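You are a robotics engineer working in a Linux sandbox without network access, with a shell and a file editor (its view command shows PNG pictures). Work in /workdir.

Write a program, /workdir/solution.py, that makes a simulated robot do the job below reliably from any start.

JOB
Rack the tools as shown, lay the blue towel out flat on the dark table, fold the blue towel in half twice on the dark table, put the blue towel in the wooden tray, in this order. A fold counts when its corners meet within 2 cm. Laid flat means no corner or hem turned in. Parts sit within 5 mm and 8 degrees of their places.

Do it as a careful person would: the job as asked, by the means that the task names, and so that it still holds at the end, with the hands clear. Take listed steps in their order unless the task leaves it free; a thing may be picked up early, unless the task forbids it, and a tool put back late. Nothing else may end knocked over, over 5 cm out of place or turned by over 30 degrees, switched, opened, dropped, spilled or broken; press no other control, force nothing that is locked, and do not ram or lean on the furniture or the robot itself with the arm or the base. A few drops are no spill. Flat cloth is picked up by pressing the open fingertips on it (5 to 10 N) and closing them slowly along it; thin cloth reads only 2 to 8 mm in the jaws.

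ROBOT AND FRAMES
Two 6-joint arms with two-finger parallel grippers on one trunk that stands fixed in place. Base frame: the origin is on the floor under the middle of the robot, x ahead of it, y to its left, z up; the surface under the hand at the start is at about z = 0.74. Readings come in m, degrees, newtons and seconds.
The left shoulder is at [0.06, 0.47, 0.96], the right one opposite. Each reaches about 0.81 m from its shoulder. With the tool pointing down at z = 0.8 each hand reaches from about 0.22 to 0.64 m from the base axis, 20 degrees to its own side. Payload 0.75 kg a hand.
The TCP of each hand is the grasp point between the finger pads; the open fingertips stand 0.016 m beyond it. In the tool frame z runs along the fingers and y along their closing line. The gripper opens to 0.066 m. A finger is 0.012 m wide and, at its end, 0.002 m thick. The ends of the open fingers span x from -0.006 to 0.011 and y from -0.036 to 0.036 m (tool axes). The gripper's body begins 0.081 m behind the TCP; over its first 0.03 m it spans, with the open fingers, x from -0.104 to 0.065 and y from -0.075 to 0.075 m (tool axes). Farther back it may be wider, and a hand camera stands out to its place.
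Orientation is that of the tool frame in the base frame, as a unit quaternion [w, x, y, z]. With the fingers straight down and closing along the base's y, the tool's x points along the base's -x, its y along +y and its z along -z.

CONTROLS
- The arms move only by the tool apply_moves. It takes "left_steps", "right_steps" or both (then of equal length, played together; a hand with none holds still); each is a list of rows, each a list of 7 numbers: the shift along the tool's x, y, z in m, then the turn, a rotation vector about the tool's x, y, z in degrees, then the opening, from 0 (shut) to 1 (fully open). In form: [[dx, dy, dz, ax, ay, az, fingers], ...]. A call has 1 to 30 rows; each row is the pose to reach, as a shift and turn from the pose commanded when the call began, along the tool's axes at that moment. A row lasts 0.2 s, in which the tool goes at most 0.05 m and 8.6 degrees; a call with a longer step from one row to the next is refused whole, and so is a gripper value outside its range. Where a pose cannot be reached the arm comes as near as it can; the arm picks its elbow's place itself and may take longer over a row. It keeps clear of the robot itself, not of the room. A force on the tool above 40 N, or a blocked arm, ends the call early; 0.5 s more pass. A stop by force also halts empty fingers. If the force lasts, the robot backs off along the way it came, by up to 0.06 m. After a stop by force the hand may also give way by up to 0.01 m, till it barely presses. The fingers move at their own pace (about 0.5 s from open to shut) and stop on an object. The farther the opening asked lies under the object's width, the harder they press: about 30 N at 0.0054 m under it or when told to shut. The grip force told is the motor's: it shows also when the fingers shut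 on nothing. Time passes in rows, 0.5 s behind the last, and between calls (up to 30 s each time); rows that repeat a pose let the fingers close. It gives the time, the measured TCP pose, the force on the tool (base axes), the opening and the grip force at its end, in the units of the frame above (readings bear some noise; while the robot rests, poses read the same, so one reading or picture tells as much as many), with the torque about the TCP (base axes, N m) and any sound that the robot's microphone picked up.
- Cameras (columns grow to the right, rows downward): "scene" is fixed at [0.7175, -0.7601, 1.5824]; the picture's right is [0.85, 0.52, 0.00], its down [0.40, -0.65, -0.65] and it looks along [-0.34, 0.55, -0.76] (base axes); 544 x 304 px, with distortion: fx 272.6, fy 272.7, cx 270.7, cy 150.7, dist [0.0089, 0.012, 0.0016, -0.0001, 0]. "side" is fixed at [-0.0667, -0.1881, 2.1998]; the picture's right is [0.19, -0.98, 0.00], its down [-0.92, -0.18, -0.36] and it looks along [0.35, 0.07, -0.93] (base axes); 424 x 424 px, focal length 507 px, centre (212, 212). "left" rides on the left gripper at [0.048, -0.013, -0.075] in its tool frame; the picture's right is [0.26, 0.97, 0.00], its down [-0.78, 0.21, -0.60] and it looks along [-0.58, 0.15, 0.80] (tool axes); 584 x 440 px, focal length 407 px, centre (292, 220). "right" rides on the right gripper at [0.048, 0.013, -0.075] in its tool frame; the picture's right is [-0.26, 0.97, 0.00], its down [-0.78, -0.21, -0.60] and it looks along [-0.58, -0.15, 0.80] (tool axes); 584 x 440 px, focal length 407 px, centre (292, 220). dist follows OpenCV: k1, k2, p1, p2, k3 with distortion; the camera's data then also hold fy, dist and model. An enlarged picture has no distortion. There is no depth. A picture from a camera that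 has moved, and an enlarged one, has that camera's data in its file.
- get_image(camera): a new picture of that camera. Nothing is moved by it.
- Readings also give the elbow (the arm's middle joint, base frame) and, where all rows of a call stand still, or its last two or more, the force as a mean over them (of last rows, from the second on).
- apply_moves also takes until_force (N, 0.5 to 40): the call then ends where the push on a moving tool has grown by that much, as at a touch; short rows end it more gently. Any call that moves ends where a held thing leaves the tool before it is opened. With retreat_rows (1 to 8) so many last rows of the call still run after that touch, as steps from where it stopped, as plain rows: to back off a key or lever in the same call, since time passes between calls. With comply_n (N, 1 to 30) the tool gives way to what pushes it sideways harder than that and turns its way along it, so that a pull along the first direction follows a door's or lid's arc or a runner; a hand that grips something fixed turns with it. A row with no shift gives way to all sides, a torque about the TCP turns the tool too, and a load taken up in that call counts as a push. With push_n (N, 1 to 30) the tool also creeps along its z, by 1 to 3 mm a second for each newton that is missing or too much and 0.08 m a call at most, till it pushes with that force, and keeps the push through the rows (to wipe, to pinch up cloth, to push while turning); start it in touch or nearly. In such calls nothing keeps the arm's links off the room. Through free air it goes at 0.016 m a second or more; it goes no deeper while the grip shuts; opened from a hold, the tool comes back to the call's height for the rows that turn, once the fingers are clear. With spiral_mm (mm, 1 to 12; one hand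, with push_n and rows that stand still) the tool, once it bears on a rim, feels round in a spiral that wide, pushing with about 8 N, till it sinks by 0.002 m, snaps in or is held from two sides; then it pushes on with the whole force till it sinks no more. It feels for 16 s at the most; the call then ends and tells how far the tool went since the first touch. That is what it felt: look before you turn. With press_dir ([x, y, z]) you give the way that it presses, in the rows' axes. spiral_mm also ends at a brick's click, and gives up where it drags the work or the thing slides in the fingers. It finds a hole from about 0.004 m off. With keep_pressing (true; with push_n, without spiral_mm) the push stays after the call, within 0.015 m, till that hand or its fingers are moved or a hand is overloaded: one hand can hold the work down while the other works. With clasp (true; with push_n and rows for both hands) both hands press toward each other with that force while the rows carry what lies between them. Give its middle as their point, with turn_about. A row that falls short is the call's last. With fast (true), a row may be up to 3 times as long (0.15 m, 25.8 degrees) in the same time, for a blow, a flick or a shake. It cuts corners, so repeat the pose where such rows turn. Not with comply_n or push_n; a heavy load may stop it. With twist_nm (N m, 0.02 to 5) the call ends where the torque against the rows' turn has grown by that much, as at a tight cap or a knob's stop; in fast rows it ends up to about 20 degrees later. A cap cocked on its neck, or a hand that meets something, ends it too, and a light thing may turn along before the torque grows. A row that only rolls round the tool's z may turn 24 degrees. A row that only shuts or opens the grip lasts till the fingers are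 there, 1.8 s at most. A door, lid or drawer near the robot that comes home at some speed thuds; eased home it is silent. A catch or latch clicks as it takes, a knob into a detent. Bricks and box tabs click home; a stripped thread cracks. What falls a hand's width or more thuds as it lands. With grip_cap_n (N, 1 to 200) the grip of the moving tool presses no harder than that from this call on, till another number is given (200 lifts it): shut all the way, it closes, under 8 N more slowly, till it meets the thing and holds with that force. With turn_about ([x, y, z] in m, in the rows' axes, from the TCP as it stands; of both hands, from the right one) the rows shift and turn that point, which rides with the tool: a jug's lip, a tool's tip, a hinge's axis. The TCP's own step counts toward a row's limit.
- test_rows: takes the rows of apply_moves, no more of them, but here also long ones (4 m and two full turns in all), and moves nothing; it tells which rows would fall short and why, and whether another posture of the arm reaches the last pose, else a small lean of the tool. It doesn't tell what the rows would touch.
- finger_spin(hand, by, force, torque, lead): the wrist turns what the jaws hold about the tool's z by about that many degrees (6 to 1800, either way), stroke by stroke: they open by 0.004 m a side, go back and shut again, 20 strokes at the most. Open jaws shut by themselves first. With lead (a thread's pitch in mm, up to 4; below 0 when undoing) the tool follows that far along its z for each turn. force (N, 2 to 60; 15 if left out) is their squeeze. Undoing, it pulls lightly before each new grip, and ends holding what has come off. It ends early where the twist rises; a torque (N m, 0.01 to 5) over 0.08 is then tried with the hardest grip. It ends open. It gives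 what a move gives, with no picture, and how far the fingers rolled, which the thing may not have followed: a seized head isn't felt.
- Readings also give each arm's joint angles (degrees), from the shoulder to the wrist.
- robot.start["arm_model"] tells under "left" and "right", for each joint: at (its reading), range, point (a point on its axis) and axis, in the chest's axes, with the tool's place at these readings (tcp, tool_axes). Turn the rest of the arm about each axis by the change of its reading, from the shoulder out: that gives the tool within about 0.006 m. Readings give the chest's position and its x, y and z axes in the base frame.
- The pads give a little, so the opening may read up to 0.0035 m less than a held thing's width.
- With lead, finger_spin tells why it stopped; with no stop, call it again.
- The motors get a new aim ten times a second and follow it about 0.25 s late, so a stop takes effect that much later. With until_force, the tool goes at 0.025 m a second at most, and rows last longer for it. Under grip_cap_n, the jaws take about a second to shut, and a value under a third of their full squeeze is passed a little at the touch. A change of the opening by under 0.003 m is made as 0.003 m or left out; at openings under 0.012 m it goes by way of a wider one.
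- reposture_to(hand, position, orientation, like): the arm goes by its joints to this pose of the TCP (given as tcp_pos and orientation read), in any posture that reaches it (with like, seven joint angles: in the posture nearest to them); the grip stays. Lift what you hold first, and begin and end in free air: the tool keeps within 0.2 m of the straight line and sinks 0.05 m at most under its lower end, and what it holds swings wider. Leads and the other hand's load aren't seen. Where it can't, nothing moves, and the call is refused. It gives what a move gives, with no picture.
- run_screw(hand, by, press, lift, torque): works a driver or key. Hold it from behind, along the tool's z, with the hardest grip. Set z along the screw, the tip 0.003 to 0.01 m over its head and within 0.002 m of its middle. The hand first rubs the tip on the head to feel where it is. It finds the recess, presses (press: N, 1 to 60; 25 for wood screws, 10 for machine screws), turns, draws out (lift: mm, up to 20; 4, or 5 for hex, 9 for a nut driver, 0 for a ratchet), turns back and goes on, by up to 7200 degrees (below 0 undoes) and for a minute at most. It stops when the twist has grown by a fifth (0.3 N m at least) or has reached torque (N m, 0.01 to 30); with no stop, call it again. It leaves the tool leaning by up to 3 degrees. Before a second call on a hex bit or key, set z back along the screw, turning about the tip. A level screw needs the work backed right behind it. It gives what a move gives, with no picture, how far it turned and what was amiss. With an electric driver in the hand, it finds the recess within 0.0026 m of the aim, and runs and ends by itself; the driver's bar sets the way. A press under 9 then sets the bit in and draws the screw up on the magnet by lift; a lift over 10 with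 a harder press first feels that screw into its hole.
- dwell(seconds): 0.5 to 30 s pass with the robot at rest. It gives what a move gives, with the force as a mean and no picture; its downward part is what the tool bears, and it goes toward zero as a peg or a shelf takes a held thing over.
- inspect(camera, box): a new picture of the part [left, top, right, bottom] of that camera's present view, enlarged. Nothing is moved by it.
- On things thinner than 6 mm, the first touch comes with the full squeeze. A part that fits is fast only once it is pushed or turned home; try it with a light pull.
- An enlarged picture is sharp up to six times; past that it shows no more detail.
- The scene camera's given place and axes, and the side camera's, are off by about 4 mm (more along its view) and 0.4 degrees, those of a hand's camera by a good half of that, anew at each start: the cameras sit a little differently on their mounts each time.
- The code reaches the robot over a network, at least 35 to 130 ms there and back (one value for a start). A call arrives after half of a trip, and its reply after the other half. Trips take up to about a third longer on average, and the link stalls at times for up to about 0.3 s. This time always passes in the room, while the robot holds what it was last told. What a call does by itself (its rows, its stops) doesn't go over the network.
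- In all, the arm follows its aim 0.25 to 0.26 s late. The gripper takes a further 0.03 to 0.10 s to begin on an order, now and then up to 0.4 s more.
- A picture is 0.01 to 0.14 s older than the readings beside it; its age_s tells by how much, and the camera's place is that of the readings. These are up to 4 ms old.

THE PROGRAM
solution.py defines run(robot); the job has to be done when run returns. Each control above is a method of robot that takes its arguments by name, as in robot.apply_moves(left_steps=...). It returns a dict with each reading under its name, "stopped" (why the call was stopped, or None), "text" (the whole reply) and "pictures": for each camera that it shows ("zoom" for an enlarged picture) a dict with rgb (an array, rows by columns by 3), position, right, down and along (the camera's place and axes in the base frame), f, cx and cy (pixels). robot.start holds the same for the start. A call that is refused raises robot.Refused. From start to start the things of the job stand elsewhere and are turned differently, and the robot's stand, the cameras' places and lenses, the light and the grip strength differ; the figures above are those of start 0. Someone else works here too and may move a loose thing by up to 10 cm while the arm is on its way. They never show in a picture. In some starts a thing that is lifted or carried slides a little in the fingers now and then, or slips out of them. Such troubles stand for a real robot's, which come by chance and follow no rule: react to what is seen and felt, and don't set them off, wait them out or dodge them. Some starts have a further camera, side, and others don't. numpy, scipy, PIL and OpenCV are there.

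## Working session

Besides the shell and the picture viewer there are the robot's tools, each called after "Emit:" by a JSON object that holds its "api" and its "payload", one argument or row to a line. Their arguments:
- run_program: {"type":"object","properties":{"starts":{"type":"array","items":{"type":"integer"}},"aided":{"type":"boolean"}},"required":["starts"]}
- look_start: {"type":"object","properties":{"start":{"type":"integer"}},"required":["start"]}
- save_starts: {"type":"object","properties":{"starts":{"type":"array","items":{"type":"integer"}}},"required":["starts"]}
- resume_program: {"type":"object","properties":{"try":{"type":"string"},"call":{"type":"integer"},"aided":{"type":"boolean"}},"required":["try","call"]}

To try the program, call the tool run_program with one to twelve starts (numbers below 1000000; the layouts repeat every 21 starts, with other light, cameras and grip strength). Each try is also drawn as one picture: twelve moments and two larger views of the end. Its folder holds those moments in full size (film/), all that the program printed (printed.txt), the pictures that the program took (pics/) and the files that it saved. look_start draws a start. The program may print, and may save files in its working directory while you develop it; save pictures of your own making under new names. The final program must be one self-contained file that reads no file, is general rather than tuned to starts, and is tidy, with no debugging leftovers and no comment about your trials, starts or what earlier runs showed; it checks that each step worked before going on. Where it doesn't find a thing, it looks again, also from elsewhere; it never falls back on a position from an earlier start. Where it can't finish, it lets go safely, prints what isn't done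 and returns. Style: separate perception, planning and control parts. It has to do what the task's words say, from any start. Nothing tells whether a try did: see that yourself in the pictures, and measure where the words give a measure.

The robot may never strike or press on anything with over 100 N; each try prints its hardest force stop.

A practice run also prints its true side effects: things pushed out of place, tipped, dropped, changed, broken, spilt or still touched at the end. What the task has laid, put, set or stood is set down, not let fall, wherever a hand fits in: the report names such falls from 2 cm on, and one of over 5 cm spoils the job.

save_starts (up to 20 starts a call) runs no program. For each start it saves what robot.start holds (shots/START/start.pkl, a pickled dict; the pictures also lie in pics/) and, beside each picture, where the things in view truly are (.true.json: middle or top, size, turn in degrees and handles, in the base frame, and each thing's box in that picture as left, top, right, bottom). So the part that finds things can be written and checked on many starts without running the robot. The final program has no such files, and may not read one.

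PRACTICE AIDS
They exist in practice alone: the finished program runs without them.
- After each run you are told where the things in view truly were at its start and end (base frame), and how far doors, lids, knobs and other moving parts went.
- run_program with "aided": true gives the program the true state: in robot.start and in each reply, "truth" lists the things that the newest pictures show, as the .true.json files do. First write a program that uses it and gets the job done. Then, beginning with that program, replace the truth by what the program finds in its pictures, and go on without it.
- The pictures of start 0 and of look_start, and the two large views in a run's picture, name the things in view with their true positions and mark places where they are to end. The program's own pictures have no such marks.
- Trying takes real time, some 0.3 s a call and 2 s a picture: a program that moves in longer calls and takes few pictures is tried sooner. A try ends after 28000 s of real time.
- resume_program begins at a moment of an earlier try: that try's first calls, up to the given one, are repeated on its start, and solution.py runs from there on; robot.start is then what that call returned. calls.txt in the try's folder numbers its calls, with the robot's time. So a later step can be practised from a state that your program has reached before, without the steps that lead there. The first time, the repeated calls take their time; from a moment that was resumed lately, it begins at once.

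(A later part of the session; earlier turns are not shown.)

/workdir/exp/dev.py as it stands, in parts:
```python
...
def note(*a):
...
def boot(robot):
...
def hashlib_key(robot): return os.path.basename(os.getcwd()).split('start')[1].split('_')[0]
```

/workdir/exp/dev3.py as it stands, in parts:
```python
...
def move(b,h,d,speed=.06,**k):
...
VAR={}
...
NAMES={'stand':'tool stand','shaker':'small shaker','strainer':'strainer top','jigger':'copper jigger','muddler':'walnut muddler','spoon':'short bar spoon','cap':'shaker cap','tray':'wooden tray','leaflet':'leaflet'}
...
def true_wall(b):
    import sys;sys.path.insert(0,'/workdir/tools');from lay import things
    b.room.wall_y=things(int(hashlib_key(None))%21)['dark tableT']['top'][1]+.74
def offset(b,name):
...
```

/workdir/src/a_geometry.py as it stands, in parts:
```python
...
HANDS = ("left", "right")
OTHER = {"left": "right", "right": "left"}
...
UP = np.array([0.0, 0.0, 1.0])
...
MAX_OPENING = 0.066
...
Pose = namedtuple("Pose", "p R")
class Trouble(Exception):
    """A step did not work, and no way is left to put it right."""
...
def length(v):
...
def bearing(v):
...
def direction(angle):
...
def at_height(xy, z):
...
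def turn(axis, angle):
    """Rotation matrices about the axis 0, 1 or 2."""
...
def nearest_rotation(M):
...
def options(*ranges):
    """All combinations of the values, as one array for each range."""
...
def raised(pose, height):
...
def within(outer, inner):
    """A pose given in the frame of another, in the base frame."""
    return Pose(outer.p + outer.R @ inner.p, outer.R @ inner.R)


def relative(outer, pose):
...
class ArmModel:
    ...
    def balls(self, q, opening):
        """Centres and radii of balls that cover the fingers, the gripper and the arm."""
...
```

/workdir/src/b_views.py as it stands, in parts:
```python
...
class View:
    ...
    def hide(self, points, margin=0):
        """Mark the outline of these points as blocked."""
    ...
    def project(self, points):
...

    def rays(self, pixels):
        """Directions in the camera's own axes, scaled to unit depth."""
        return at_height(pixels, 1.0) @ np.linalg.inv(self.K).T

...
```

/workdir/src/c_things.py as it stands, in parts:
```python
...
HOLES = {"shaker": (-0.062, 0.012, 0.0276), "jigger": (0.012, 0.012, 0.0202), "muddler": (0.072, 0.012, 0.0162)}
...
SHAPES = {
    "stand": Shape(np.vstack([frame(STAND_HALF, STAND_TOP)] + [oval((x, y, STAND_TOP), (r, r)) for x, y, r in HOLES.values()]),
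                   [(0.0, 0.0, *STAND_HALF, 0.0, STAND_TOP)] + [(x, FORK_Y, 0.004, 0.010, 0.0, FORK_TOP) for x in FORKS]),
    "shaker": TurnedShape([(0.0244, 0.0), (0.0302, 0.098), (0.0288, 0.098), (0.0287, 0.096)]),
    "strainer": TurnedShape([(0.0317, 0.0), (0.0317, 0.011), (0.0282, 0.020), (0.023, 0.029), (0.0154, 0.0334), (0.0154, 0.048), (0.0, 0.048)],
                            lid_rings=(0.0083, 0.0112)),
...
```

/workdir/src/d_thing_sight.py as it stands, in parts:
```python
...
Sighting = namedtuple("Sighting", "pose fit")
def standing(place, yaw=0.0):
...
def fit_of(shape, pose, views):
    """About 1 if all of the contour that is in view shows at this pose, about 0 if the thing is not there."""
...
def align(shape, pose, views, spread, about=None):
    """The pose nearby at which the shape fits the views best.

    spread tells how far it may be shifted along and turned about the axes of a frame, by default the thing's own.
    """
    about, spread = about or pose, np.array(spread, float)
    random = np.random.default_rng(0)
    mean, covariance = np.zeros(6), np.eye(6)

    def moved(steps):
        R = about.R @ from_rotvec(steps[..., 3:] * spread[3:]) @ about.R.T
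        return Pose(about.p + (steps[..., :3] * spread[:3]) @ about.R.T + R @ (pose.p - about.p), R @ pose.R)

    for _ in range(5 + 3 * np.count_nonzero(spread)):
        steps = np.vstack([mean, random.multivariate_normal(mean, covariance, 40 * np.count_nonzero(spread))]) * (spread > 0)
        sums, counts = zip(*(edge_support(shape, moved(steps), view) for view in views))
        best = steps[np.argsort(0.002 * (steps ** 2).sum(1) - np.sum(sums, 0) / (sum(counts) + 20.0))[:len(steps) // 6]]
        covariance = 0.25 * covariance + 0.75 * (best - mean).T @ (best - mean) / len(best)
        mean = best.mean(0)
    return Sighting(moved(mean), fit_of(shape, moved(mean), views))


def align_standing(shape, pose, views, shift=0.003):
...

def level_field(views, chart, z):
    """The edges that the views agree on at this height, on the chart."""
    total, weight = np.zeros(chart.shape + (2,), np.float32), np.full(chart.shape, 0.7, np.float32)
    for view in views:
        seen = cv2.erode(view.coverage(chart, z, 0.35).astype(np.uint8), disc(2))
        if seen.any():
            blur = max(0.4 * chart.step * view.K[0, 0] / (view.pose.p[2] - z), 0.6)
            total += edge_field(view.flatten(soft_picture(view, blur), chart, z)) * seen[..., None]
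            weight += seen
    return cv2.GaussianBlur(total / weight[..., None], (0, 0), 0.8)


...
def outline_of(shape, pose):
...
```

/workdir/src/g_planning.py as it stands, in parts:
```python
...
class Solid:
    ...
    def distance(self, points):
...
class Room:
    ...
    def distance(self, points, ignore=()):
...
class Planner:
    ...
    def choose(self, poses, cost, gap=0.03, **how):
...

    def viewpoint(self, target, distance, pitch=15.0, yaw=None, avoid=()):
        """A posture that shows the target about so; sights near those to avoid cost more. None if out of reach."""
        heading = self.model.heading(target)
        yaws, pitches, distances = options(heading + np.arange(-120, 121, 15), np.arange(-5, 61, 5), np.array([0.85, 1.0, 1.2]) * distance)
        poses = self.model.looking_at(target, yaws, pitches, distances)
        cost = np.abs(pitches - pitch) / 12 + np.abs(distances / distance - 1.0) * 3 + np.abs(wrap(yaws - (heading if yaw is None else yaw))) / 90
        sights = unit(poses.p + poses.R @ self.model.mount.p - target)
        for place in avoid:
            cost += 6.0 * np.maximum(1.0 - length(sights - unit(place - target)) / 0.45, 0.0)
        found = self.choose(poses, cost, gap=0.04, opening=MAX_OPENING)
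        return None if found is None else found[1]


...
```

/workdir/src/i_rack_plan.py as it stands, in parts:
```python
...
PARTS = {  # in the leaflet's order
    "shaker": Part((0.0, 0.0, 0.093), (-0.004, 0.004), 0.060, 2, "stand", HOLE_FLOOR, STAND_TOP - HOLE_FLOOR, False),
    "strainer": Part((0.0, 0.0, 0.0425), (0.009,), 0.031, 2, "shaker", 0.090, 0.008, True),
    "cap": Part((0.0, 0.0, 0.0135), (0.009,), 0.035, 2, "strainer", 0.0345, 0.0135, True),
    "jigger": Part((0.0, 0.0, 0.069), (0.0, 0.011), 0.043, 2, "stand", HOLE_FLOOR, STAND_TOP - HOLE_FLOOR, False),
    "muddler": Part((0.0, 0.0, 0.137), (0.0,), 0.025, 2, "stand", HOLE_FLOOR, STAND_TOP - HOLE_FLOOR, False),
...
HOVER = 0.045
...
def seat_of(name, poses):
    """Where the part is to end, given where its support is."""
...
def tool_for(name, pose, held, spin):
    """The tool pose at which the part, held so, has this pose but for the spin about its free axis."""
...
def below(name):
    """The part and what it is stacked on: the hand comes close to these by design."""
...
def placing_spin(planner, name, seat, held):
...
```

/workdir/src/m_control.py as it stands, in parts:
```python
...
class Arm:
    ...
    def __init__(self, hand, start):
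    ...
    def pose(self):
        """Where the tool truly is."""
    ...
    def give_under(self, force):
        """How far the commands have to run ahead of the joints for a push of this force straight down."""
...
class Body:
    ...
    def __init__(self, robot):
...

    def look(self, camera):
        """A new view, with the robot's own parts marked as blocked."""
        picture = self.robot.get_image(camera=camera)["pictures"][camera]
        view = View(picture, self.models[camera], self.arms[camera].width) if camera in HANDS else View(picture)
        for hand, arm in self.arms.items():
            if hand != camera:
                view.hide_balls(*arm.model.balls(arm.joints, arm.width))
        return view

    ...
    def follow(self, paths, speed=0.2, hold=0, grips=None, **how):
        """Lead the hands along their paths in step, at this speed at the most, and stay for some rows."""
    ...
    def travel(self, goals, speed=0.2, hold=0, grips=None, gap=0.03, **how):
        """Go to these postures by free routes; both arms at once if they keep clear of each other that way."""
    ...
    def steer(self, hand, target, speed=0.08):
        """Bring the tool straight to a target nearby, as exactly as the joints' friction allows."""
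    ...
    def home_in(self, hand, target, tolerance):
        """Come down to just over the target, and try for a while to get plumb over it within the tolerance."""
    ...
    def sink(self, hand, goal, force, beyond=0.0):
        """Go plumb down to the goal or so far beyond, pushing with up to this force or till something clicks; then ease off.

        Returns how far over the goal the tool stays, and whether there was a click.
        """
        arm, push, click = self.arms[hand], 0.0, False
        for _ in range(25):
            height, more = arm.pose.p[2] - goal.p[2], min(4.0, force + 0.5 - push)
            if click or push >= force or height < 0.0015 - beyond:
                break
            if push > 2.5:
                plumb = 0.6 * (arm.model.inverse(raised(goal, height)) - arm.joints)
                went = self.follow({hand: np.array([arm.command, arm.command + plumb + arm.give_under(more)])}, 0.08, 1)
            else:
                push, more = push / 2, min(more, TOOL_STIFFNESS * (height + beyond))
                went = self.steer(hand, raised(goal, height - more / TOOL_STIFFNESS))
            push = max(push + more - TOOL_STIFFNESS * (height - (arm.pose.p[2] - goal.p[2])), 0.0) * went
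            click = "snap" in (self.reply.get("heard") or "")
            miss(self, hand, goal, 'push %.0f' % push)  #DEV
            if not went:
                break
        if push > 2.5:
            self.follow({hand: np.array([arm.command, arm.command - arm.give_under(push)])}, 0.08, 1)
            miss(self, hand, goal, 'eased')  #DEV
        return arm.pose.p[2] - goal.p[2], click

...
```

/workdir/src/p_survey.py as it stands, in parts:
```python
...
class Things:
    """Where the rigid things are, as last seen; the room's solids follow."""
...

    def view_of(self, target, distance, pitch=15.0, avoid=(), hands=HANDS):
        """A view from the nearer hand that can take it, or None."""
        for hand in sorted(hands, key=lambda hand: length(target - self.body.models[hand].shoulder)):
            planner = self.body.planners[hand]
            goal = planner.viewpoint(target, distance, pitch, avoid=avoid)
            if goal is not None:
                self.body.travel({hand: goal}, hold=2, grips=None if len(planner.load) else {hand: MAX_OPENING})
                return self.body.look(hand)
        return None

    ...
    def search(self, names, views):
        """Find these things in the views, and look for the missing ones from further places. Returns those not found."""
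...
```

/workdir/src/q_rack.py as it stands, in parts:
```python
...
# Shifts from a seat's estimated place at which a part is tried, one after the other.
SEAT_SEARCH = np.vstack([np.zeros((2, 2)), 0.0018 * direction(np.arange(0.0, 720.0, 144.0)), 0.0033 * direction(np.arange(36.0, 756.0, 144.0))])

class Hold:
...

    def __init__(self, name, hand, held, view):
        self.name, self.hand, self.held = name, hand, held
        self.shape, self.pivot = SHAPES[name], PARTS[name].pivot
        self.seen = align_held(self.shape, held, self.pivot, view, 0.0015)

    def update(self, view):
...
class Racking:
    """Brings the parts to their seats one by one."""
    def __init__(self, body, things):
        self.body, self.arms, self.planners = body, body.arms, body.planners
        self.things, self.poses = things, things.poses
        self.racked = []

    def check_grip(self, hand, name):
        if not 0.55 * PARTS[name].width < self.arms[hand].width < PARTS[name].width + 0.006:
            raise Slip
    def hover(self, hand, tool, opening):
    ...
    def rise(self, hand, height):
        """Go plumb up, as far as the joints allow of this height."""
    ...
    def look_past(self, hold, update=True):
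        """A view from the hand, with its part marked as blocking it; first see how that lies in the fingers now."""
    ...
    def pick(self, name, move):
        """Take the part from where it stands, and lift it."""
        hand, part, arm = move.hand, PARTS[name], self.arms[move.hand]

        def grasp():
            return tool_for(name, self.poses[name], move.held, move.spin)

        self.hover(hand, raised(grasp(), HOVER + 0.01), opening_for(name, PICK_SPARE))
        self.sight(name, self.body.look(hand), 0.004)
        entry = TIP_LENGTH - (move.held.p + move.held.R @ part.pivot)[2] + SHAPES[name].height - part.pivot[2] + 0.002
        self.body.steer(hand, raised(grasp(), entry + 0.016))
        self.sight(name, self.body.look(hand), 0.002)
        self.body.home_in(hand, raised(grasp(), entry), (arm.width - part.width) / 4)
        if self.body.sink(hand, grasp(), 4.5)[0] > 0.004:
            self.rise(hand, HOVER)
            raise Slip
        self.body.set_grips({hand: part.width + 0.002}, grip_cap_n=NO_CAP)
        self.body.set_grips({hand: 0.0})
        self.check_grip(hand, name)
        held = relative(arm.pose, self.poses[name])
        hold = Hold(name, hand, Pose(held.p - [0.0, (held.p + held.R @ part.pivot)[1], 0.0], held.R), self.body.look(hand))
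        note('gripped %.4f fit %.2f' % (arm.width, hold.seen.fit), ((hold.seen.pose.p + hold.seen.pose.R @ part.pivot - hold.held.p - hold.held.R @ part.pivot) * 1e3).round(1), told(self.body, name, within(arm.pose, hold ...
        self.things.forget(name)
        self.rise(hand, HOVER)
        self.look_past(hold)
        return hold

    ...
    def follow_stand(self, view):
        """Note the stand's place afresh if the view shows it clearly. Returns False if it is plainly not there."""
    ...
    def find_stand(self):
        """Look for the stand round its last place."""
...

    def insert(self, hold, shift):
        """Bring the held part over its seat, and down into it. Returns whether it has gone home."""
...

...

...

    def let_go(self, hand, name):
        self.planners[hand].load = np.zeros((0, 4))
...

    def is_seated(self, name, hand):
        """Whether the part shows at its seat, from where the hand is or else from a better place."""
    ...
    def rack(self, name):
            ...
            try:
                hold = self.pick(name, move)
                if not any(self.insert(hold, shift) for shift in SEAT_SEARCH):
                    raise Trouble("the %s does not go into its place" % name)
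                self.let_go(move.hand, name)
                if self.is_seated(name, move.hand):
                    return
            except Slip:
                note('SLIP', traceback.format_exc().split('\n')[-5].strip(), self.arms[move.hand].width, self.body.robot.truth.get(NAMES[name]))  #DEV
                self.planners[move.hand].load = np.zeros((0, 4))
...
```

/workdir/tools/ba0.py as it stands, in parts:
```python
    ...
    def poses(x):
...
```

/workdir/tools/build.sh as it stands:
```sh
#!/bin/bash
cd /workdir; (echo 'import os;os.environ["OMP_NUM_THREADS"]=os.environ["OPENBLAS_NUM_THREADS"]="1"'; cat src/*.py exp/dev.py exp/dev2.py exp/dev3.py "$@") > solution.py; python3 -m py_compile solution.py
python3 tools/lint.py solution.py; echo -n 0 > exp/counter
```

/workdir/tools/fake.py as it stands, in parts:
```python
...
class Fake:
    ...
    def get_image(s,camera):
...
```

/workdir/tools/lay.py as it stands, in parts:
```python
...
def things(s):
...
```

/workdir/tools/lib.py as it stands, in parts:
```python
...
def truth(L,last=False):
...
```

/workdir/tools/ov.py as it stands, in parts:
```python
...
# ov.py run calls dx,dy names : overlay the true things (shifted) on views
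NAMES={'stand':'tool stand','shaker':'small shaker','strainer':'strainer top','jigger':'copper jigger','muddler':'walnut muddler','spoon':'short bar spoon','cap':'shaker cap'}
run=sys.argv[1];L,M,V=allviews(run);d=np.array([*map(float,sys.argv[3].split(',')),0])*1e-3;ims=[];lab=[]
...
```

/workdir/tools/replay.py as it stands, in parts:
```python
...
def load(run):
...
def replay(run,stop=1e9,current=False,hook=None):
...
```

View /workdir/view/a.png

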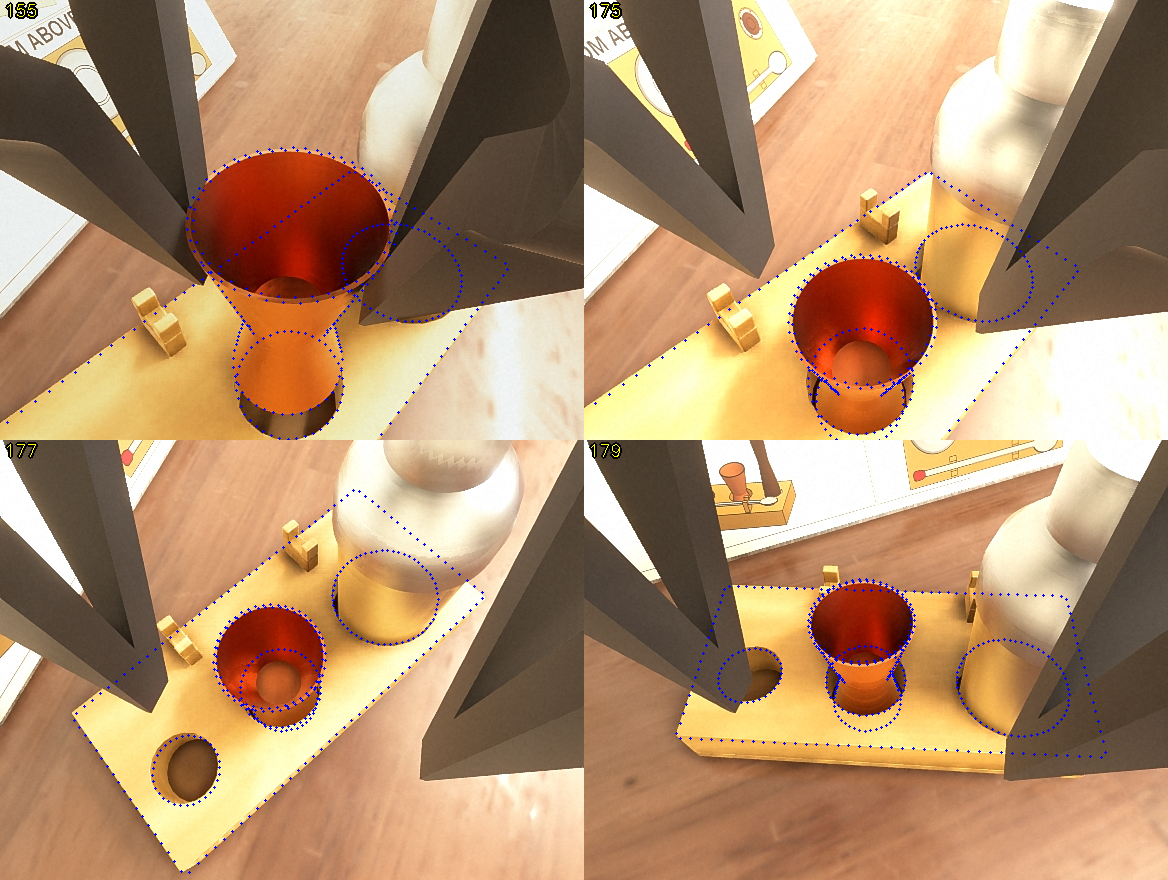

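```bash
cd /workdir/tools; cat replay.py; cat > /tmp/t.py <<'E'
import sys;sys.path.insert(0,'/workdir/tools')
from replay import *
g,loc=replay('039_start3',175)
print([ (k,list(v)[:12]) for k,v in (loc.items() if isinstance(loc,dict) else enumerate(loc))][:12])
E
python3 /tmp/t.py 2>&1 | tail -5 | cut -c1-1200
```

```text
# replay(run, stop_call, current): runs the run's program on its logged replies; returns its globals and the frames' locals at the end
import os,sys,pickle,cv2,numpy as np,traceback
os.environ['OMP_NUM_THREADS']=os.environ['OPENBLAS_NUM_THREADS']='1'
class Stop(BaseException): pass
def load(run):
    L=[];f=open(f'/workdir/runs/{run}/log.stream','rb')
    while True:
        try: L.append(pickle.load(f))
        except EOFError: return L
def full(r):
    r=dict(r);r['pictures']={c:{**p,'rgb':cv2.imdecode(p['rgb'],1)} for c,p in r.get('pictures',{}).items()};return r
class Replay:
    class Refused(Exception): pass
    def __init__(s,L,stop): s.L=L;s.n=0;s.stop=stop;s.start=full(L[0][2])
    def __getattr__(s,name):
        def f(**k):
            s.n+=1
            if s.n>=min(s.stop,len(s.L)): raise Stop
            if s.L[s.n][0]!=name:
                if name=='reposture_to': s.n-=1;raise s.Refused
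                print('diverged at',s.n,name,s.L[s.n][0]);raise Stop
            return full(s.L[s.n][2])
        return f
def replay(run,stop=1e9,current=False,hook=None):
    d='/tmp/rp/'+run;os.makedirs(d,exist_ok=True);os.chdir(d);G={'__name__':'sol'}
    src=open('/workdir/solution.py' if current else f'/workdir/runs/{run}/solution.py').read()
    exec(compile(src,'solution.py','exec'),G)
    if hook: hook(G)
    G['SPY']=G['Spy'](Replay(load(run),stop));F={}
    try: G['main'](G['SPY'])
    except BaseException as e:
        if not isinstance(e,Stop): traceback.print_exc()
        tb=e.__traceback__
        while tb: F[tb.tb_frame.f_code.co_name]=tb.tb_frame.f_locals;tb=tb.tb_next
    os.chdir('/workdir');return G,F
[('replay', ['run', 'stop', 'current', 'hook', 'd', 'G', 'src', 'F', 'tb']), ('main', ['robot', 'b', 'views', 'X', 'K', 'n']), ('rack', ['self', 'name', '_', 'move', 'hold']), ('is_seated', ['self', 'name', 'hand', 'pitch']), ('look', ['self', 'camera']), ('f', ['k', 'name', 's'])]
```

```bash
cd /workdir/tools; cat > /tmp/t.py <<'E'
import sys;sys.path.insert(0,'/workdir/tools')
from replay import *
G,F=replay('039_start3',176)
globals().update(G)
K=F['main']['K'];v=F['is_seated']['view'];b=K.body
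P=K.poses['stand'];print(P.p,bearing(P.R[:,0]),b.robot.truth['tool stand'])
S=K.poses['jigger'];print(S.p,fit_of(SHAPES['jigger'],S,[v]),b.robot.truth['copper jigger'])
for dy in np.arange(-4,5,1):
    print(' '.join('%.2f'%fit_of(SHAPES['jigger'],Pose(S.p+[dx*1e-3,dy*1e-3,0],S.R),[v]) for dx in np.arange(-4,5,1)))
print()
for dz in np.arange(-6,7,1.5):
    f=align_standing(SHAPES['jigger'],raised(S,dz*1e-3),[v],.002);print(dz,round(f.fit,2),(f.pose.p-S.p)*1e3)
E
python3 /tmp/t.py 2>&1 | tail -25 | cut -c1-300
```

```text
[0.6006 0.382  0.74  ] 62.88692023835788 {'name': 'tool stand', 'centre': [0.592, 0.385, 0.766], 'size': [0.2, 0.096, 0.053], 'yaw': 63.0, 'tilt': 0, 'foot_top_z': [0.74, 0.793]}
[0.5953 0.3985 0.748 ] 0.5569416115269084 {'name': 'copper jigger', 'centre': [0.587, 0.401, 0.784], 'size': [0.044, 0.044, 0.073], 'yaw': -13.0, 'tilt': 0, 'foot_top_z': [0.748, 0.821]}
0.06 0.13 0.04 0.12 0.13 0.18 0.14 0.14 0.15
0.09 0.07 0.15 0.10 0.18 0.18 0.20 0.20 0.09
0.12 0.08 0.12 0.23 0.30 0.27 0.15 0.08 0.15
0.11 0.17 0.22 0.34 0.26 0.32 0.20 0.10 0.09
0.15 0.19 0.30 0.41 0.56 0.20 0.17 0.10 0.06
0.18 0.18 0.26 0.34 0.35 0.34 0.18 0.11 0.04
0.09 0.16 0.21 0.31 0.26 0.21 0.15 0.12 0.08
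0.07 0.12 0.16 0.18 0.16 0.12 0.17 0.12 0.09
0.11 0.11 0.13 0.14 0.15 0.11 0.07 0.14 0.05

-6.0 0.77 [ 0.596  -3.0005 -6.    ]
-4.5 0.51 [ 0.0792 -2.611  -4.5   ]
-3.0 0.46 [-0.0969 -2.2004 -3.    ]
-1.5 0.36 [ 0.6694 -3.1833 -1.5   ]
0.0 0.36 [ 1.4199 -1.6459  0.    ]
1.5 0.32 [ 0.3728 -2.354   1.5   ]
3.0 0.31 [ 0.2964 -1.8328  3.    ]
4.5 0.29 [ 0.223  -1.4434  4.5   ]
6.0 0.28 [-0.0715 -1.0092  6.    ]
```

```bash
cd /workdir/tools; cat > /tmp/t.py <<'E'
import sys;sys.path.insert(0,'/workdir/tools')
from replay import *
G,F=replay('039_start3',178)
globals().update(G)
K=F['main']['K'];v=F['is_seated']['view'];b=K.body
S=K.poses['stand'];print(S.p,bearing(S.R[:,0]))
P=standing((.6006,.382),62.887)
im=v.rgb.copy();im[v.clear==0]//=2
for pose,col in ((S,(255,0,0)),(P,(0,0,255))):
    for q in v.project(outline_of(SHAPES['stand'],pose))[0]: cv2.circle(im,tuple(int(round(x)) for x in q),1,col,-1)
cv2.imwrite('/workdir/view/a.png',cv2.resize(im[::-1,::-1,::-1],None,fx=1.5,fy=1.5))
print(fit_of(SHAPES['stand'],P,[v]),fit_of(SHAPES['stand'],S,[v]))
for dz in np.arange(-9,4,1.5):
    f=align_standing(SHAPES['stand'],raised(P,dz*1e-3),[v],.0012);print(dz,round(f.fit,2),(f.pose.p-P.p)*1e3,bearing(f.pose.R[:,0]))
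E
rm -f ../view/a.png; python3 /tmp/t.py 2>&1 | tail -25 | cut -c1-300
```

```text
[0.5989 0.3757 0.74  ] 62.17377279943567
0.868231703167142 0.17494695657689174
-9.0 0.71 [ 2.1976  2.1416 -9.    ] 62.14687431647866
-7.5 0.78 [ 1.8488  1.7158 -7.5   ] 62.14325132284229
-6.0 0.83 [ 1.5183  1.3225 -6.    ] 62.183401916566424
-4.5 0.87 [ 1.1641  0.9093 -4.5   ] 62.203813904385484
-3.0 0.97 [ 0.9212  0.4823 -3.    ] 62.17604212827688
-1.5 1.26 [ 0.6919  0.0596 -1.5   ] 62.255979069825486
0.0 1.37 [ 0.1038 -0.1795  0.    ] 62.17864974866517
1.5 1.18 [-0.3811 -0.4404  1.5   ] 62.19648972783809
3.0 1.15 [-2.0502 -0.2163  3.    ] 62.108089276294756
```

View /workdir/view/a.png

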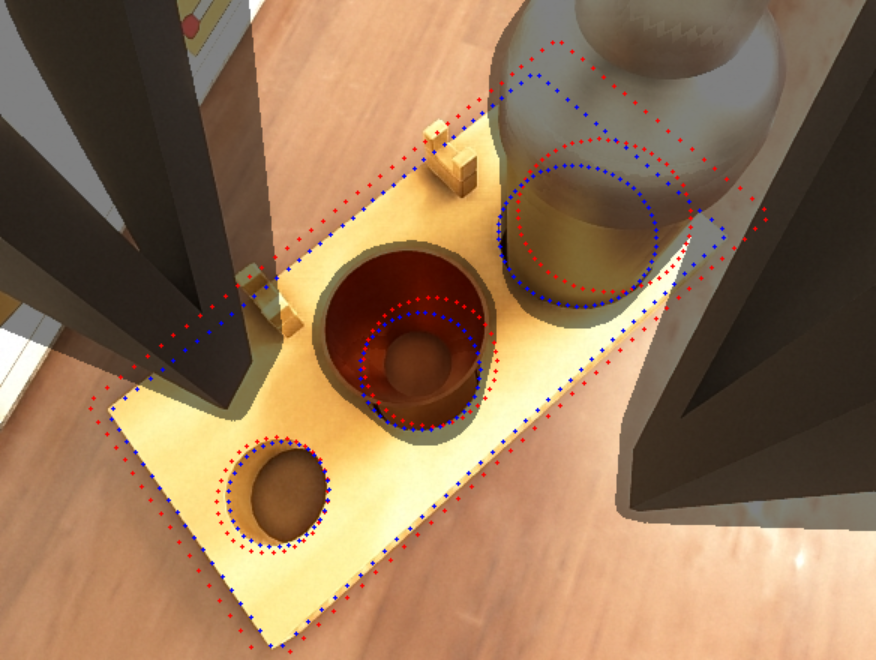

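```bash
cd /workdir/tools; cat > /tmp/t.py <<'E'
import sys;sys.path.insert(0,'/workdir/tools')
from replay import *
G,F=replay('039_start3',178)
K=F['main']['K'];print({n:np.linalg.svd(p.R)[1].round(4) for n,p in K.poses.items()})
import glob
for r in sorted(glob.glob('/workdir/runs/0*/calls.txt')):
    if 'inspect' in open(r).read():
        try: L=load(r.split('/')[-2])
        except Exception: continue
        n=0
        for i,(a,k,d) in enumerate(L):
            if a=='inspect' and n<2:
                n+=1;print(r,k,{c:{x:(cv2.imdecode(y,1).shape if x=='rgb' else y) for x,y in p.items()} for c,p in d['pictures'].items()})
                print({x:y for x,y in L[0][2]['pictures'][k['camera']].items() if x!='rgb'})
        break
E
python3 /tmp/t.py 2>&1 | tail -8 | cut -c1-700
```

```text
{'stand': array([1.1063, 1.1063, 1.    ]), 'muddler': array([1., 1., 1.]), 'spoon': array([1., 1., 1.]), 'leaflet': array([1., 1., 1.]), 'tray': array([1., 1., 1.]), 'shaker': array([1.1063, 1.1063, 1.    ]), 'strainer': array([1.1063, 1.1063, 1.    ]), 'cap': array([1.1083, 1.1083, 1.    ]), 'jigger': array([1.1063, 1.1063, 1.    ])}
/workdir/runs/033_start0/calls.txt {'camera': 'left', 'box': [118, 0, 459, 332]} {'zoom': {'position': array([0.4583, 0.5186, 0.7953]), 'right': array([ 0.8223, -0.5069, -0.2585]), 'down': array([ 0.2169, -0.1409,  0.966 ]), 'along': array([-0.526 , -0.8505, -0.0059]), 'f': 539.2, 'cx': 296.6, 'cy': 291.6, 'age_s': 0.026, 'rgb': (440, 584, 3)}}
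{'position': array([0.2909, 0.089 , 1.1233]), 'right': array([-0.2518,  0.9677,  0.0126]), 'down': array([0.7831, 0.1961, 0.5902]), 'along': array([ 0.5687,  0.1585, -0.8072]), 'f': 406.8, 'cx': 292.0, 'cy': 220.0, 'age_s': 0.045}
/workdir/runs/033_start0/calls.txt {'camera': 'left', 'box': [186, 46, 403, 263]} {'zoom': {'position': array([0.2559, 0.2494, 0.8067]), 'right': array([ 0.9283,  0.3282, -0.1747]), 'down': array([ 0.203 , -0.0539,  0.9777]), 'along': array([ 0.3114, -0.9431, -0.1167]), 'f': 824.9, 'cx': 286.9, 'cy': 352.8, 'age_s': 0.035, 'rgb': (440, 584, 3)}}
{'position': array([0.2909, 0.089 , 1.1233]), 'right': array([-0.2518,  0.9677,  0.0126]), 'down': array([0.7831, 0.1961, 0.5902]), 'along': array([ 0.5687,  0.1585, -0.8072]), 'f': 406.8, 'cx': 292.0, 'cy': 220.0, 'age_s': 0.045}
```

```bash
cd /workdir; python3 - <<'E'
import re
def sub(f,a,b,n=1):
    s=open(f).read();assert s.count(a)>=1,(f,a);open(f,'w').write(s.replace(a,b) if n==0 else s.replace(a,b,n))
sub('src/d_thing_sight.py','''    return Sighting(moved(mean), fit_of(shape, moved(mean), views))
''','''    found = Pose(moved(mean).p, nearest_rotation(moved(mean).R))
    return max((Sighting(choice, fit_of(shape, choice, views)) for choice in (found, pose)), key=lambda sighting: sighting.fit)
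''')
sub('src/a_geometry.py','''    return Pose(outer.p + outer.R @ inner.p, outer.R @ inner.R)''','''    return Pose(outer.p + outer.R @ inner.p, nearest_rotation(outer.R @ inner.R))''')
sub('src/m_control.py','''    def look(self, camera):
        """A new view, with the robot's own parts marked as blocked."""
        picture = self.robot.get_image(camera=camera)["pictures"][camera]
''','''    def look(self, camera, box=None):
        """A new view, or this part of it enlarged, with the robot's own parts marked as blocked."""
        if box is None:
            picture = self.robot.get_image(camera=camera)["pictures"][camera]
        else:
            picture = self.robot.inspect(camera=camera, box=box)["pictures"]["zoom"]
''')
sub('src/m_control.py','''            self.follow({hand: np.array([arm.command, arm.command - arm.give_under(push)])}, 0.08, 1)
''','''            self.follow({hand: np.array([arm.command, arm.command - arm.give_under(np.clip(arm.force[2], 0.0, push))])}, 0.08, 1)
''')
sub('src/b_views.py','''    def rays(self, pixels):''','''    def box_round(self, point, radius):
        """Left, top, right and bottom of the part of the picture that shows so much round the point."""
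        pixel, depth = self.project(point)
        half = min(self.K[0, 0] * radius / depth, min(self.size) / 2 - 1)
        middle = np.clip(pixel, half, np.array(self.size) - half)
        return [int(n) for n in (*(middle - half), *(middle + half))]

    def rays(self, pixels):''')
sub('src/g_planning.py','''    def viewpoint(self, target, distance, pitch=15.0, yaw=None, avoid=()):
        """A posture that shows the target about so; sights near those to avoid cost more. None if out of reach."""
        heading = self.model.heading(target)
        yaws, pitches, distances = options(heading + np.arange(-120, 121, 15), np.arange(-5, 61, 5), np.array([0.85, 1.0, 1.2]) * distance)
''','''    def sight_gap(self, target, sights, ignore):
        """By how much the lines from the target in these directions miss the things and the other arm."""
        points = target + np.arange(0.035, 0.25, 0.02)[:, None, None] * sights
        centres, radii = self.other_arm.model.balls(self.other_arm.joints, self.other_arm.width)
        return np.minimum(self.room.distance(points, ignore), (length(points[..., None, :] - centres) - radii).min(-1)).min(0)

    def viewpoint(self, target, distance, pitch=15.0, yaw=None, avoid=(), subject=None):
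        """A posture that shows the target about so; None if out of reach.

        Sights near those to avoid cost more, and if the things to be seen are named, so do sights that others block.
        """
        heading = self.model.heading(target)
        yaws, pitches, distances = options(heading + np.arange(-120, 121, 15), np.arange(-5, 71, 5), np.array([0.85, 1.0, 1.2, 1.5, 1.9]) * distance)
''')
sub('src/g_planning.py','''        found = self.choose(poses, cost, gap=0.04, opening=MAX_OPENING)
''','''        if subject is not None:
            cost += (np.maximum(0.025 - self.sight_gap(target, sights, subject), 0.0) / 0.008) ** 2
        found = self.choose(poses, cost, gap=0.04, opening=MAX_OPENING)
''')
sub('src/p_survey.py','''    def view_of(self, target, distance, pitch=15.0, avoid=(), hands=HANDS):''','''    def view_of(self, target, distance, pitch=15.0, avoid=(), hands=HANDS, subject=None):''')
sub('src/p_survey.py','''planner.viewpoint(target, distance, pitch, avoid=avoid)''','''planner.viewpoint(target, distance, pitch, avoid=avoid, subject=subject)''')
s=open('src/q_rack.py').read()
a=s.index('    def insert(self');b=s.index('    def let_go(')
s=s[:a]+'''    def side_view(self, name):
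        """An enlarged view of the part's seat from the idle hand; None if that cannot see it."""
        hand, rim = OTHER[self.worker], raised(seat_of(name, self.poses), PARTS[name].depth).p
        if self.watch_box is None:
            view = self.things.view_of(rim, 0.26, 55.0, hands=[hand], subject=below(name) + ("stand",))
            if view is None:
                return None
            self.watch_box = view.box_round(rim + 0.01 * UP, 0.06)
        view = self.body.look(hand, self.watch_box)
        for other in set(self.racked) - set(below(name)):
            if length((self.poses[other].p - view.pose.p)[:2]) < length((rim - view.pose.p)[:2]):
                view.hide(outline_of(SHAPES[other], self.poses[other]), 3)
        return view

    def back_off(self, hold):
        """Lift a part that has come down on the rim of its seat. Returns whether it was seen how far off it was, and its hold put right."""
        name, arm, part = hold.name, self.arms[hold.hand], PARTS[hold.name]
        tool, touching = arm.pose, part.free_axis == 2 and self.side_view(name)
        self.rise(hold.hand, 0.03)
        if not touching:
            return False
        clear = self.side_view(name)
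        clear.hide(outline_of(hold.shape, within(arm.pose, hold.held)), 6)
        seat = seat_of(name, self.poses)
        support = align_support(SHAPES[part.support], self.poses[part.support], seat, clear)
        rim_shift = seat_of(name, {part.support: support.pose}).p - seat.p
        expected = within(tool, hold.held)
        found = align_leaning(hold.shape, Pose(at_height(expected.p + rim_shift, seat.p[2] + part.depth), expected.R), touching)
        note('SIDE %.2f %.2f' % (support.fit, found.fit), 'shift', (rim_shift * 1e3).round(1), 'off', ((found.pose.p - rim_shift - seat.p) * 1e3).round(1), 'was', ((expected.p - seat.p) * 1e3).round(1), 'lean', found.pose.R[:2, 2].round(3) * 57.3, foot_off(self.body, name))  #DEV
        if min(support.fit, found.fit) < 0.35:
            return False
        hold.held = relative(tool, Pose(found.pose.p - rim_shift, found.pose.R))
        return True

    def insert(self, hold):
        """Bring the held part over its seat, and down into it. Returns whether it has gone home."""
        name, hand, part = hold.name, hold.hand, PARTS[hold.name]

        def home(shift=(0.0, 0.0)):
            seat = seat_of(name, self.poses)
            return tool_for(name, Pose(seat.p + at_height(shift, 0.0), seat.R), hold.held, spin)

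        for _ in range(3):
            spin = placing_spin(self.planners[hand], name, seat_of(name, self.poses), hold.held)[0]
            self.hover(hand, raised(home(), part.depth + 0.033), 0.0)
            if self.follow_stand(self.look_past(hold)):
                break
            self.find_stand()
        self.body.steer(hand, raised(home(), part.depth + 0.018))
        self.follow_stand(self.look_past(hold, update=False))
        seen, self.watch_box = True, None
        for count, shift in enumerate(SEAT_SEARCH):
            shift = shift * (0.3 if seen else 1.0) * (count > 1)
            if VAR.get('skew') and not count: shift = np.array(VAR['skew'])  #DEV
            self.body.home_in(hand, raised(home(shift), part.depth), 0.0008)
            self.check_grip(hand, name)
            self.body.look(hand); note('above', offset(self.body, name))  #DEV
            left, click = self.body.sink(hand, home(shift), min(12.0 + 5.0 * count, 27.0) if part.clicks else 4.0, 0.01)
            self.body.look(hand); note('in %.1f' % (left * 1e3), click, offset(self.body, name))  #DEV
            if click or abs(left) < 0.45 * min(part.depth, 0.011):
                return True
            seen = self.back_off(hold)
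        return False

    def put_back(self, hold, pose, spin):
        """Stand the held part where it was taken from."""
        tool = tool_for(hold.name, pose, hold.held, spin)
        self.hover(hold.hand, raised(tool, HOVER), 0.0)
        self.body.steer(hold.hand, raised(tool, 0.008))
        self.body.sink(hold.hand, tool, 3.0, 0.02)
        self.let_go(hold.hand, hold.name)

    def stand_back(self, hand):
        if np.abs(self.arms[hand].command - self.rests[hand]).max() > 2.0:
            self.body.travel({hand: self.rests[hand]})

'''+s[b:]
s=s.replace('''        self.racked = []
''','''        self.racked = []
        self.rests = {hand: arm.command for hand, arm in self.arms.items()}
        self.worker = self.watch_box = None
''')
s=s.replace('''            try:
                hold = self.pick(name, move)
                if not any(self.insert(hold, shift) for shift in SEAT_SEARCH):
                    raise Trouble("the %s does not go into its place" % name)
                self.let_go(move.hand, name)
                if self.is_seated(name, move.hand):
                    return
''','''            self.worker = move.hand
            self.stand_back(OTHER[move.hand])
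            try:
                hold = self.pick(name, move)
                if self.insert(hold):
                    self.let_go(move.hand, name)
                    if self.is_seated(name, move.hand):
                        return
                else:
                    self.stand_back(OTHER[move.hand])
                    self.put_back(hold, hold.origin, move.spin)
''')
s=s.replace('''SEAT_SEARCH = np.vstack([np.zeros((2, 2)), 0.0018 * direction(np.arange(0.0, 720.0, 144.0)), 0.0033 * direction(np.arange(36.0, 756.0, 144.0))])''','''SEAT_SEARCH = 0.0025 * direction(np.arange(7) * 144.0)''')
s=s.replace('''    def __init__(self, name, hand, held, view):
        self.name, self.hand, self.held = name, hand, held
''','''    def __init__(self, name, hand, held, origin, view):
        self.name, self.hand, self.held, self.origin = name, hand, held, origin
''')
s=s.replace('''held.R), self.body.look(hand))
        note('gripped''','''held.R), self.poses[name], self.body.look(hand))
        note('gripped''')
open('src/q_rack.py','w').write(s)
sub('src/d_thing_sight.py','''def level_field(''','''def align_leaning(shape, pose, view, about=None):
    return align(shape, pose, [view], (0.0025, 0.0025, 0.0, 2.0, 2.0, 0.0), Pose((about or pose).p, np.eye(3)))


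def align_support(shape, pose, seat, view):
    """Where a thing that bears this seat shows in a close view, which may itself be some millimetres off."""
    rough = align(shape, pose, [view], (0.004, 0.004, 0.0, 0.0, 0.0, 0.0))
    return align_leaning(shape, rough.pose, view, seat) if isinstance(shape, TurnedShape) else align_standing(shape, rough.pose, [view], 0.001)


def level_field(''')
open('exp/dev3.py','a').write('''def foot_off(b,name):
    T=b.robot.truth;t=T.get(NAMES[name]);s=T.get(NAMES[PARTS[name].support])
    if not(t and s): return ''
    c=np.array(s['centre'])+(turn(2,s['yaw'])@at_height(HOLES[name][:2],0) if name in HOLES else 0)
    return 'TRUE %s tilt %s'%(((np.array(t['centre'])-c)[:2]*1e3).round(1),t.get('tilt'))
''')
E
cat > exp/r2.py <<'E'
SURVEY_ALWAYS=True;TMAX=700
def main(robot):
    b,views=boot(robot);note('wall',b.room.wall_y);X=Things(b);note('missing',X.search(list(SHAPES),views));K=Racking(b,X)
    rng=np.random.default_rng(int(hashlib_key(robot)))
    for n in PARTS:
        VAR['skew']=tuple((.0035 if n in ('jigger','muddler') else .0052)*direction(rng.uniform(0,360))) if n!='spoon' else None;note('skew',VAR['skew'])
        try: K.rack(n)
        except (Slip,Trouble) as e: note('FAIL',n,repr(e),traceback.format_exc().split('\n')[-4:-3]);b.look('left');b.look('scene');break
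E
tools/build.sh exp/r2.py; cat tools/build.sh; cat tools/fake.py | head -70
```

```text
#!/bin/bash
cd /workdir; (echo 'import os;os.environ["OMP_NUM_THREADS"]=os.environ["OPENBLAS_NUM_THREADS"]="1"'; cat src/*.py exp/dev.py exp/dev2.py exp/dev3.py "$@") > solution.py; python3 -m py_compile solution.py
python3 tools/lint.py solution.py; echo -n 0 > exp/counter
# kinematic stand-in for smoke tests of motion code
from lib import *
class Fake:
    class Refused(Exception): pass
    def __init__(s,n):
        s.start=pickle.load(open(f'/workdir/shots/{n}/start.pkl','rb'));s.M={h:ArmModel(h,s.start) for h in HANDS};s.t=0
        s.P={h:Pose(np.array(s.start[h+'_tcp_pos']),q2R(s.start[h+'_orientation'])) for h in HANDS};s.w=dict.fromkeys(HANDS,.066);s.thick=.004
    def rep(s):
        r={'t':s.t,'stopped':None,'pictures':{},'text':''}
        for h in HANDS:
            x,y,z,w=Rotation.from_matrix(s.P[h].R).as_quat();q=s.M[h].inverse(s.P[h])
            r.update({h+'_tcp_pos':s.P[h].p,h+'_orientation':[w,x,y,z],h+'_force':[0,0,0],h+'_gripper_width':max(s.w[h],s.thick),h+'_finger_force':0,h+'_joint angles':np.insert(q,2,0)})
        return r
    def apply_moves(s,**k):
        for h in HANDS:
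            if h+'_steps' in k:
                r=np.array(k[h+'_steps']);assert len(r)<=30;R=from_rotvec(np.vstack([[0,0,0],r[:,3:6]]));P=np.vstack([[0,0,0],r[:,:3]])
                assert length(np.diff(P,axis=0)).max()<=.05 and length(to_rotvec(np.swapaxes(R[:-1],1,2)@R[1:])).max()<=8.6,'step'
                p,R0=s.P[h];q=s.M[h].inverse(Pose(p+P@R0.T,R0@R));e=s.M[h].ease(q).min()
                if e<-3: print('UNEASY',h,e,q[np.argmin(s.M[h].ease(q))])
                s.P[h]=Pose(p+R0@P[-1],R0@R[-1]);s.w[h]=r[-1,6]*.066
        s.t+=len(r)*.2+.5;return s.rep()
    def dwell(s,seconds): s.t+=seconds;return s.rep()
    def reposture_to(s,hand,position,orientation,like): s.P[hand]=Pose(np.array(position),q2R(orientation));return s.rep()
    def get_image(s,camera):
        p=dict(s.start['pictures'].get(camera))
        if camera in HANDS:
            m=s.M[camera];P=s.P[camera];R=P.R@m.mount.R;p.update(position=P.p+P.R@m.mount.p+m.camera_bias,right=R[:,0],down=R[:,1],along=R[:,2])
        return {'pictures':{camera:p}}
```

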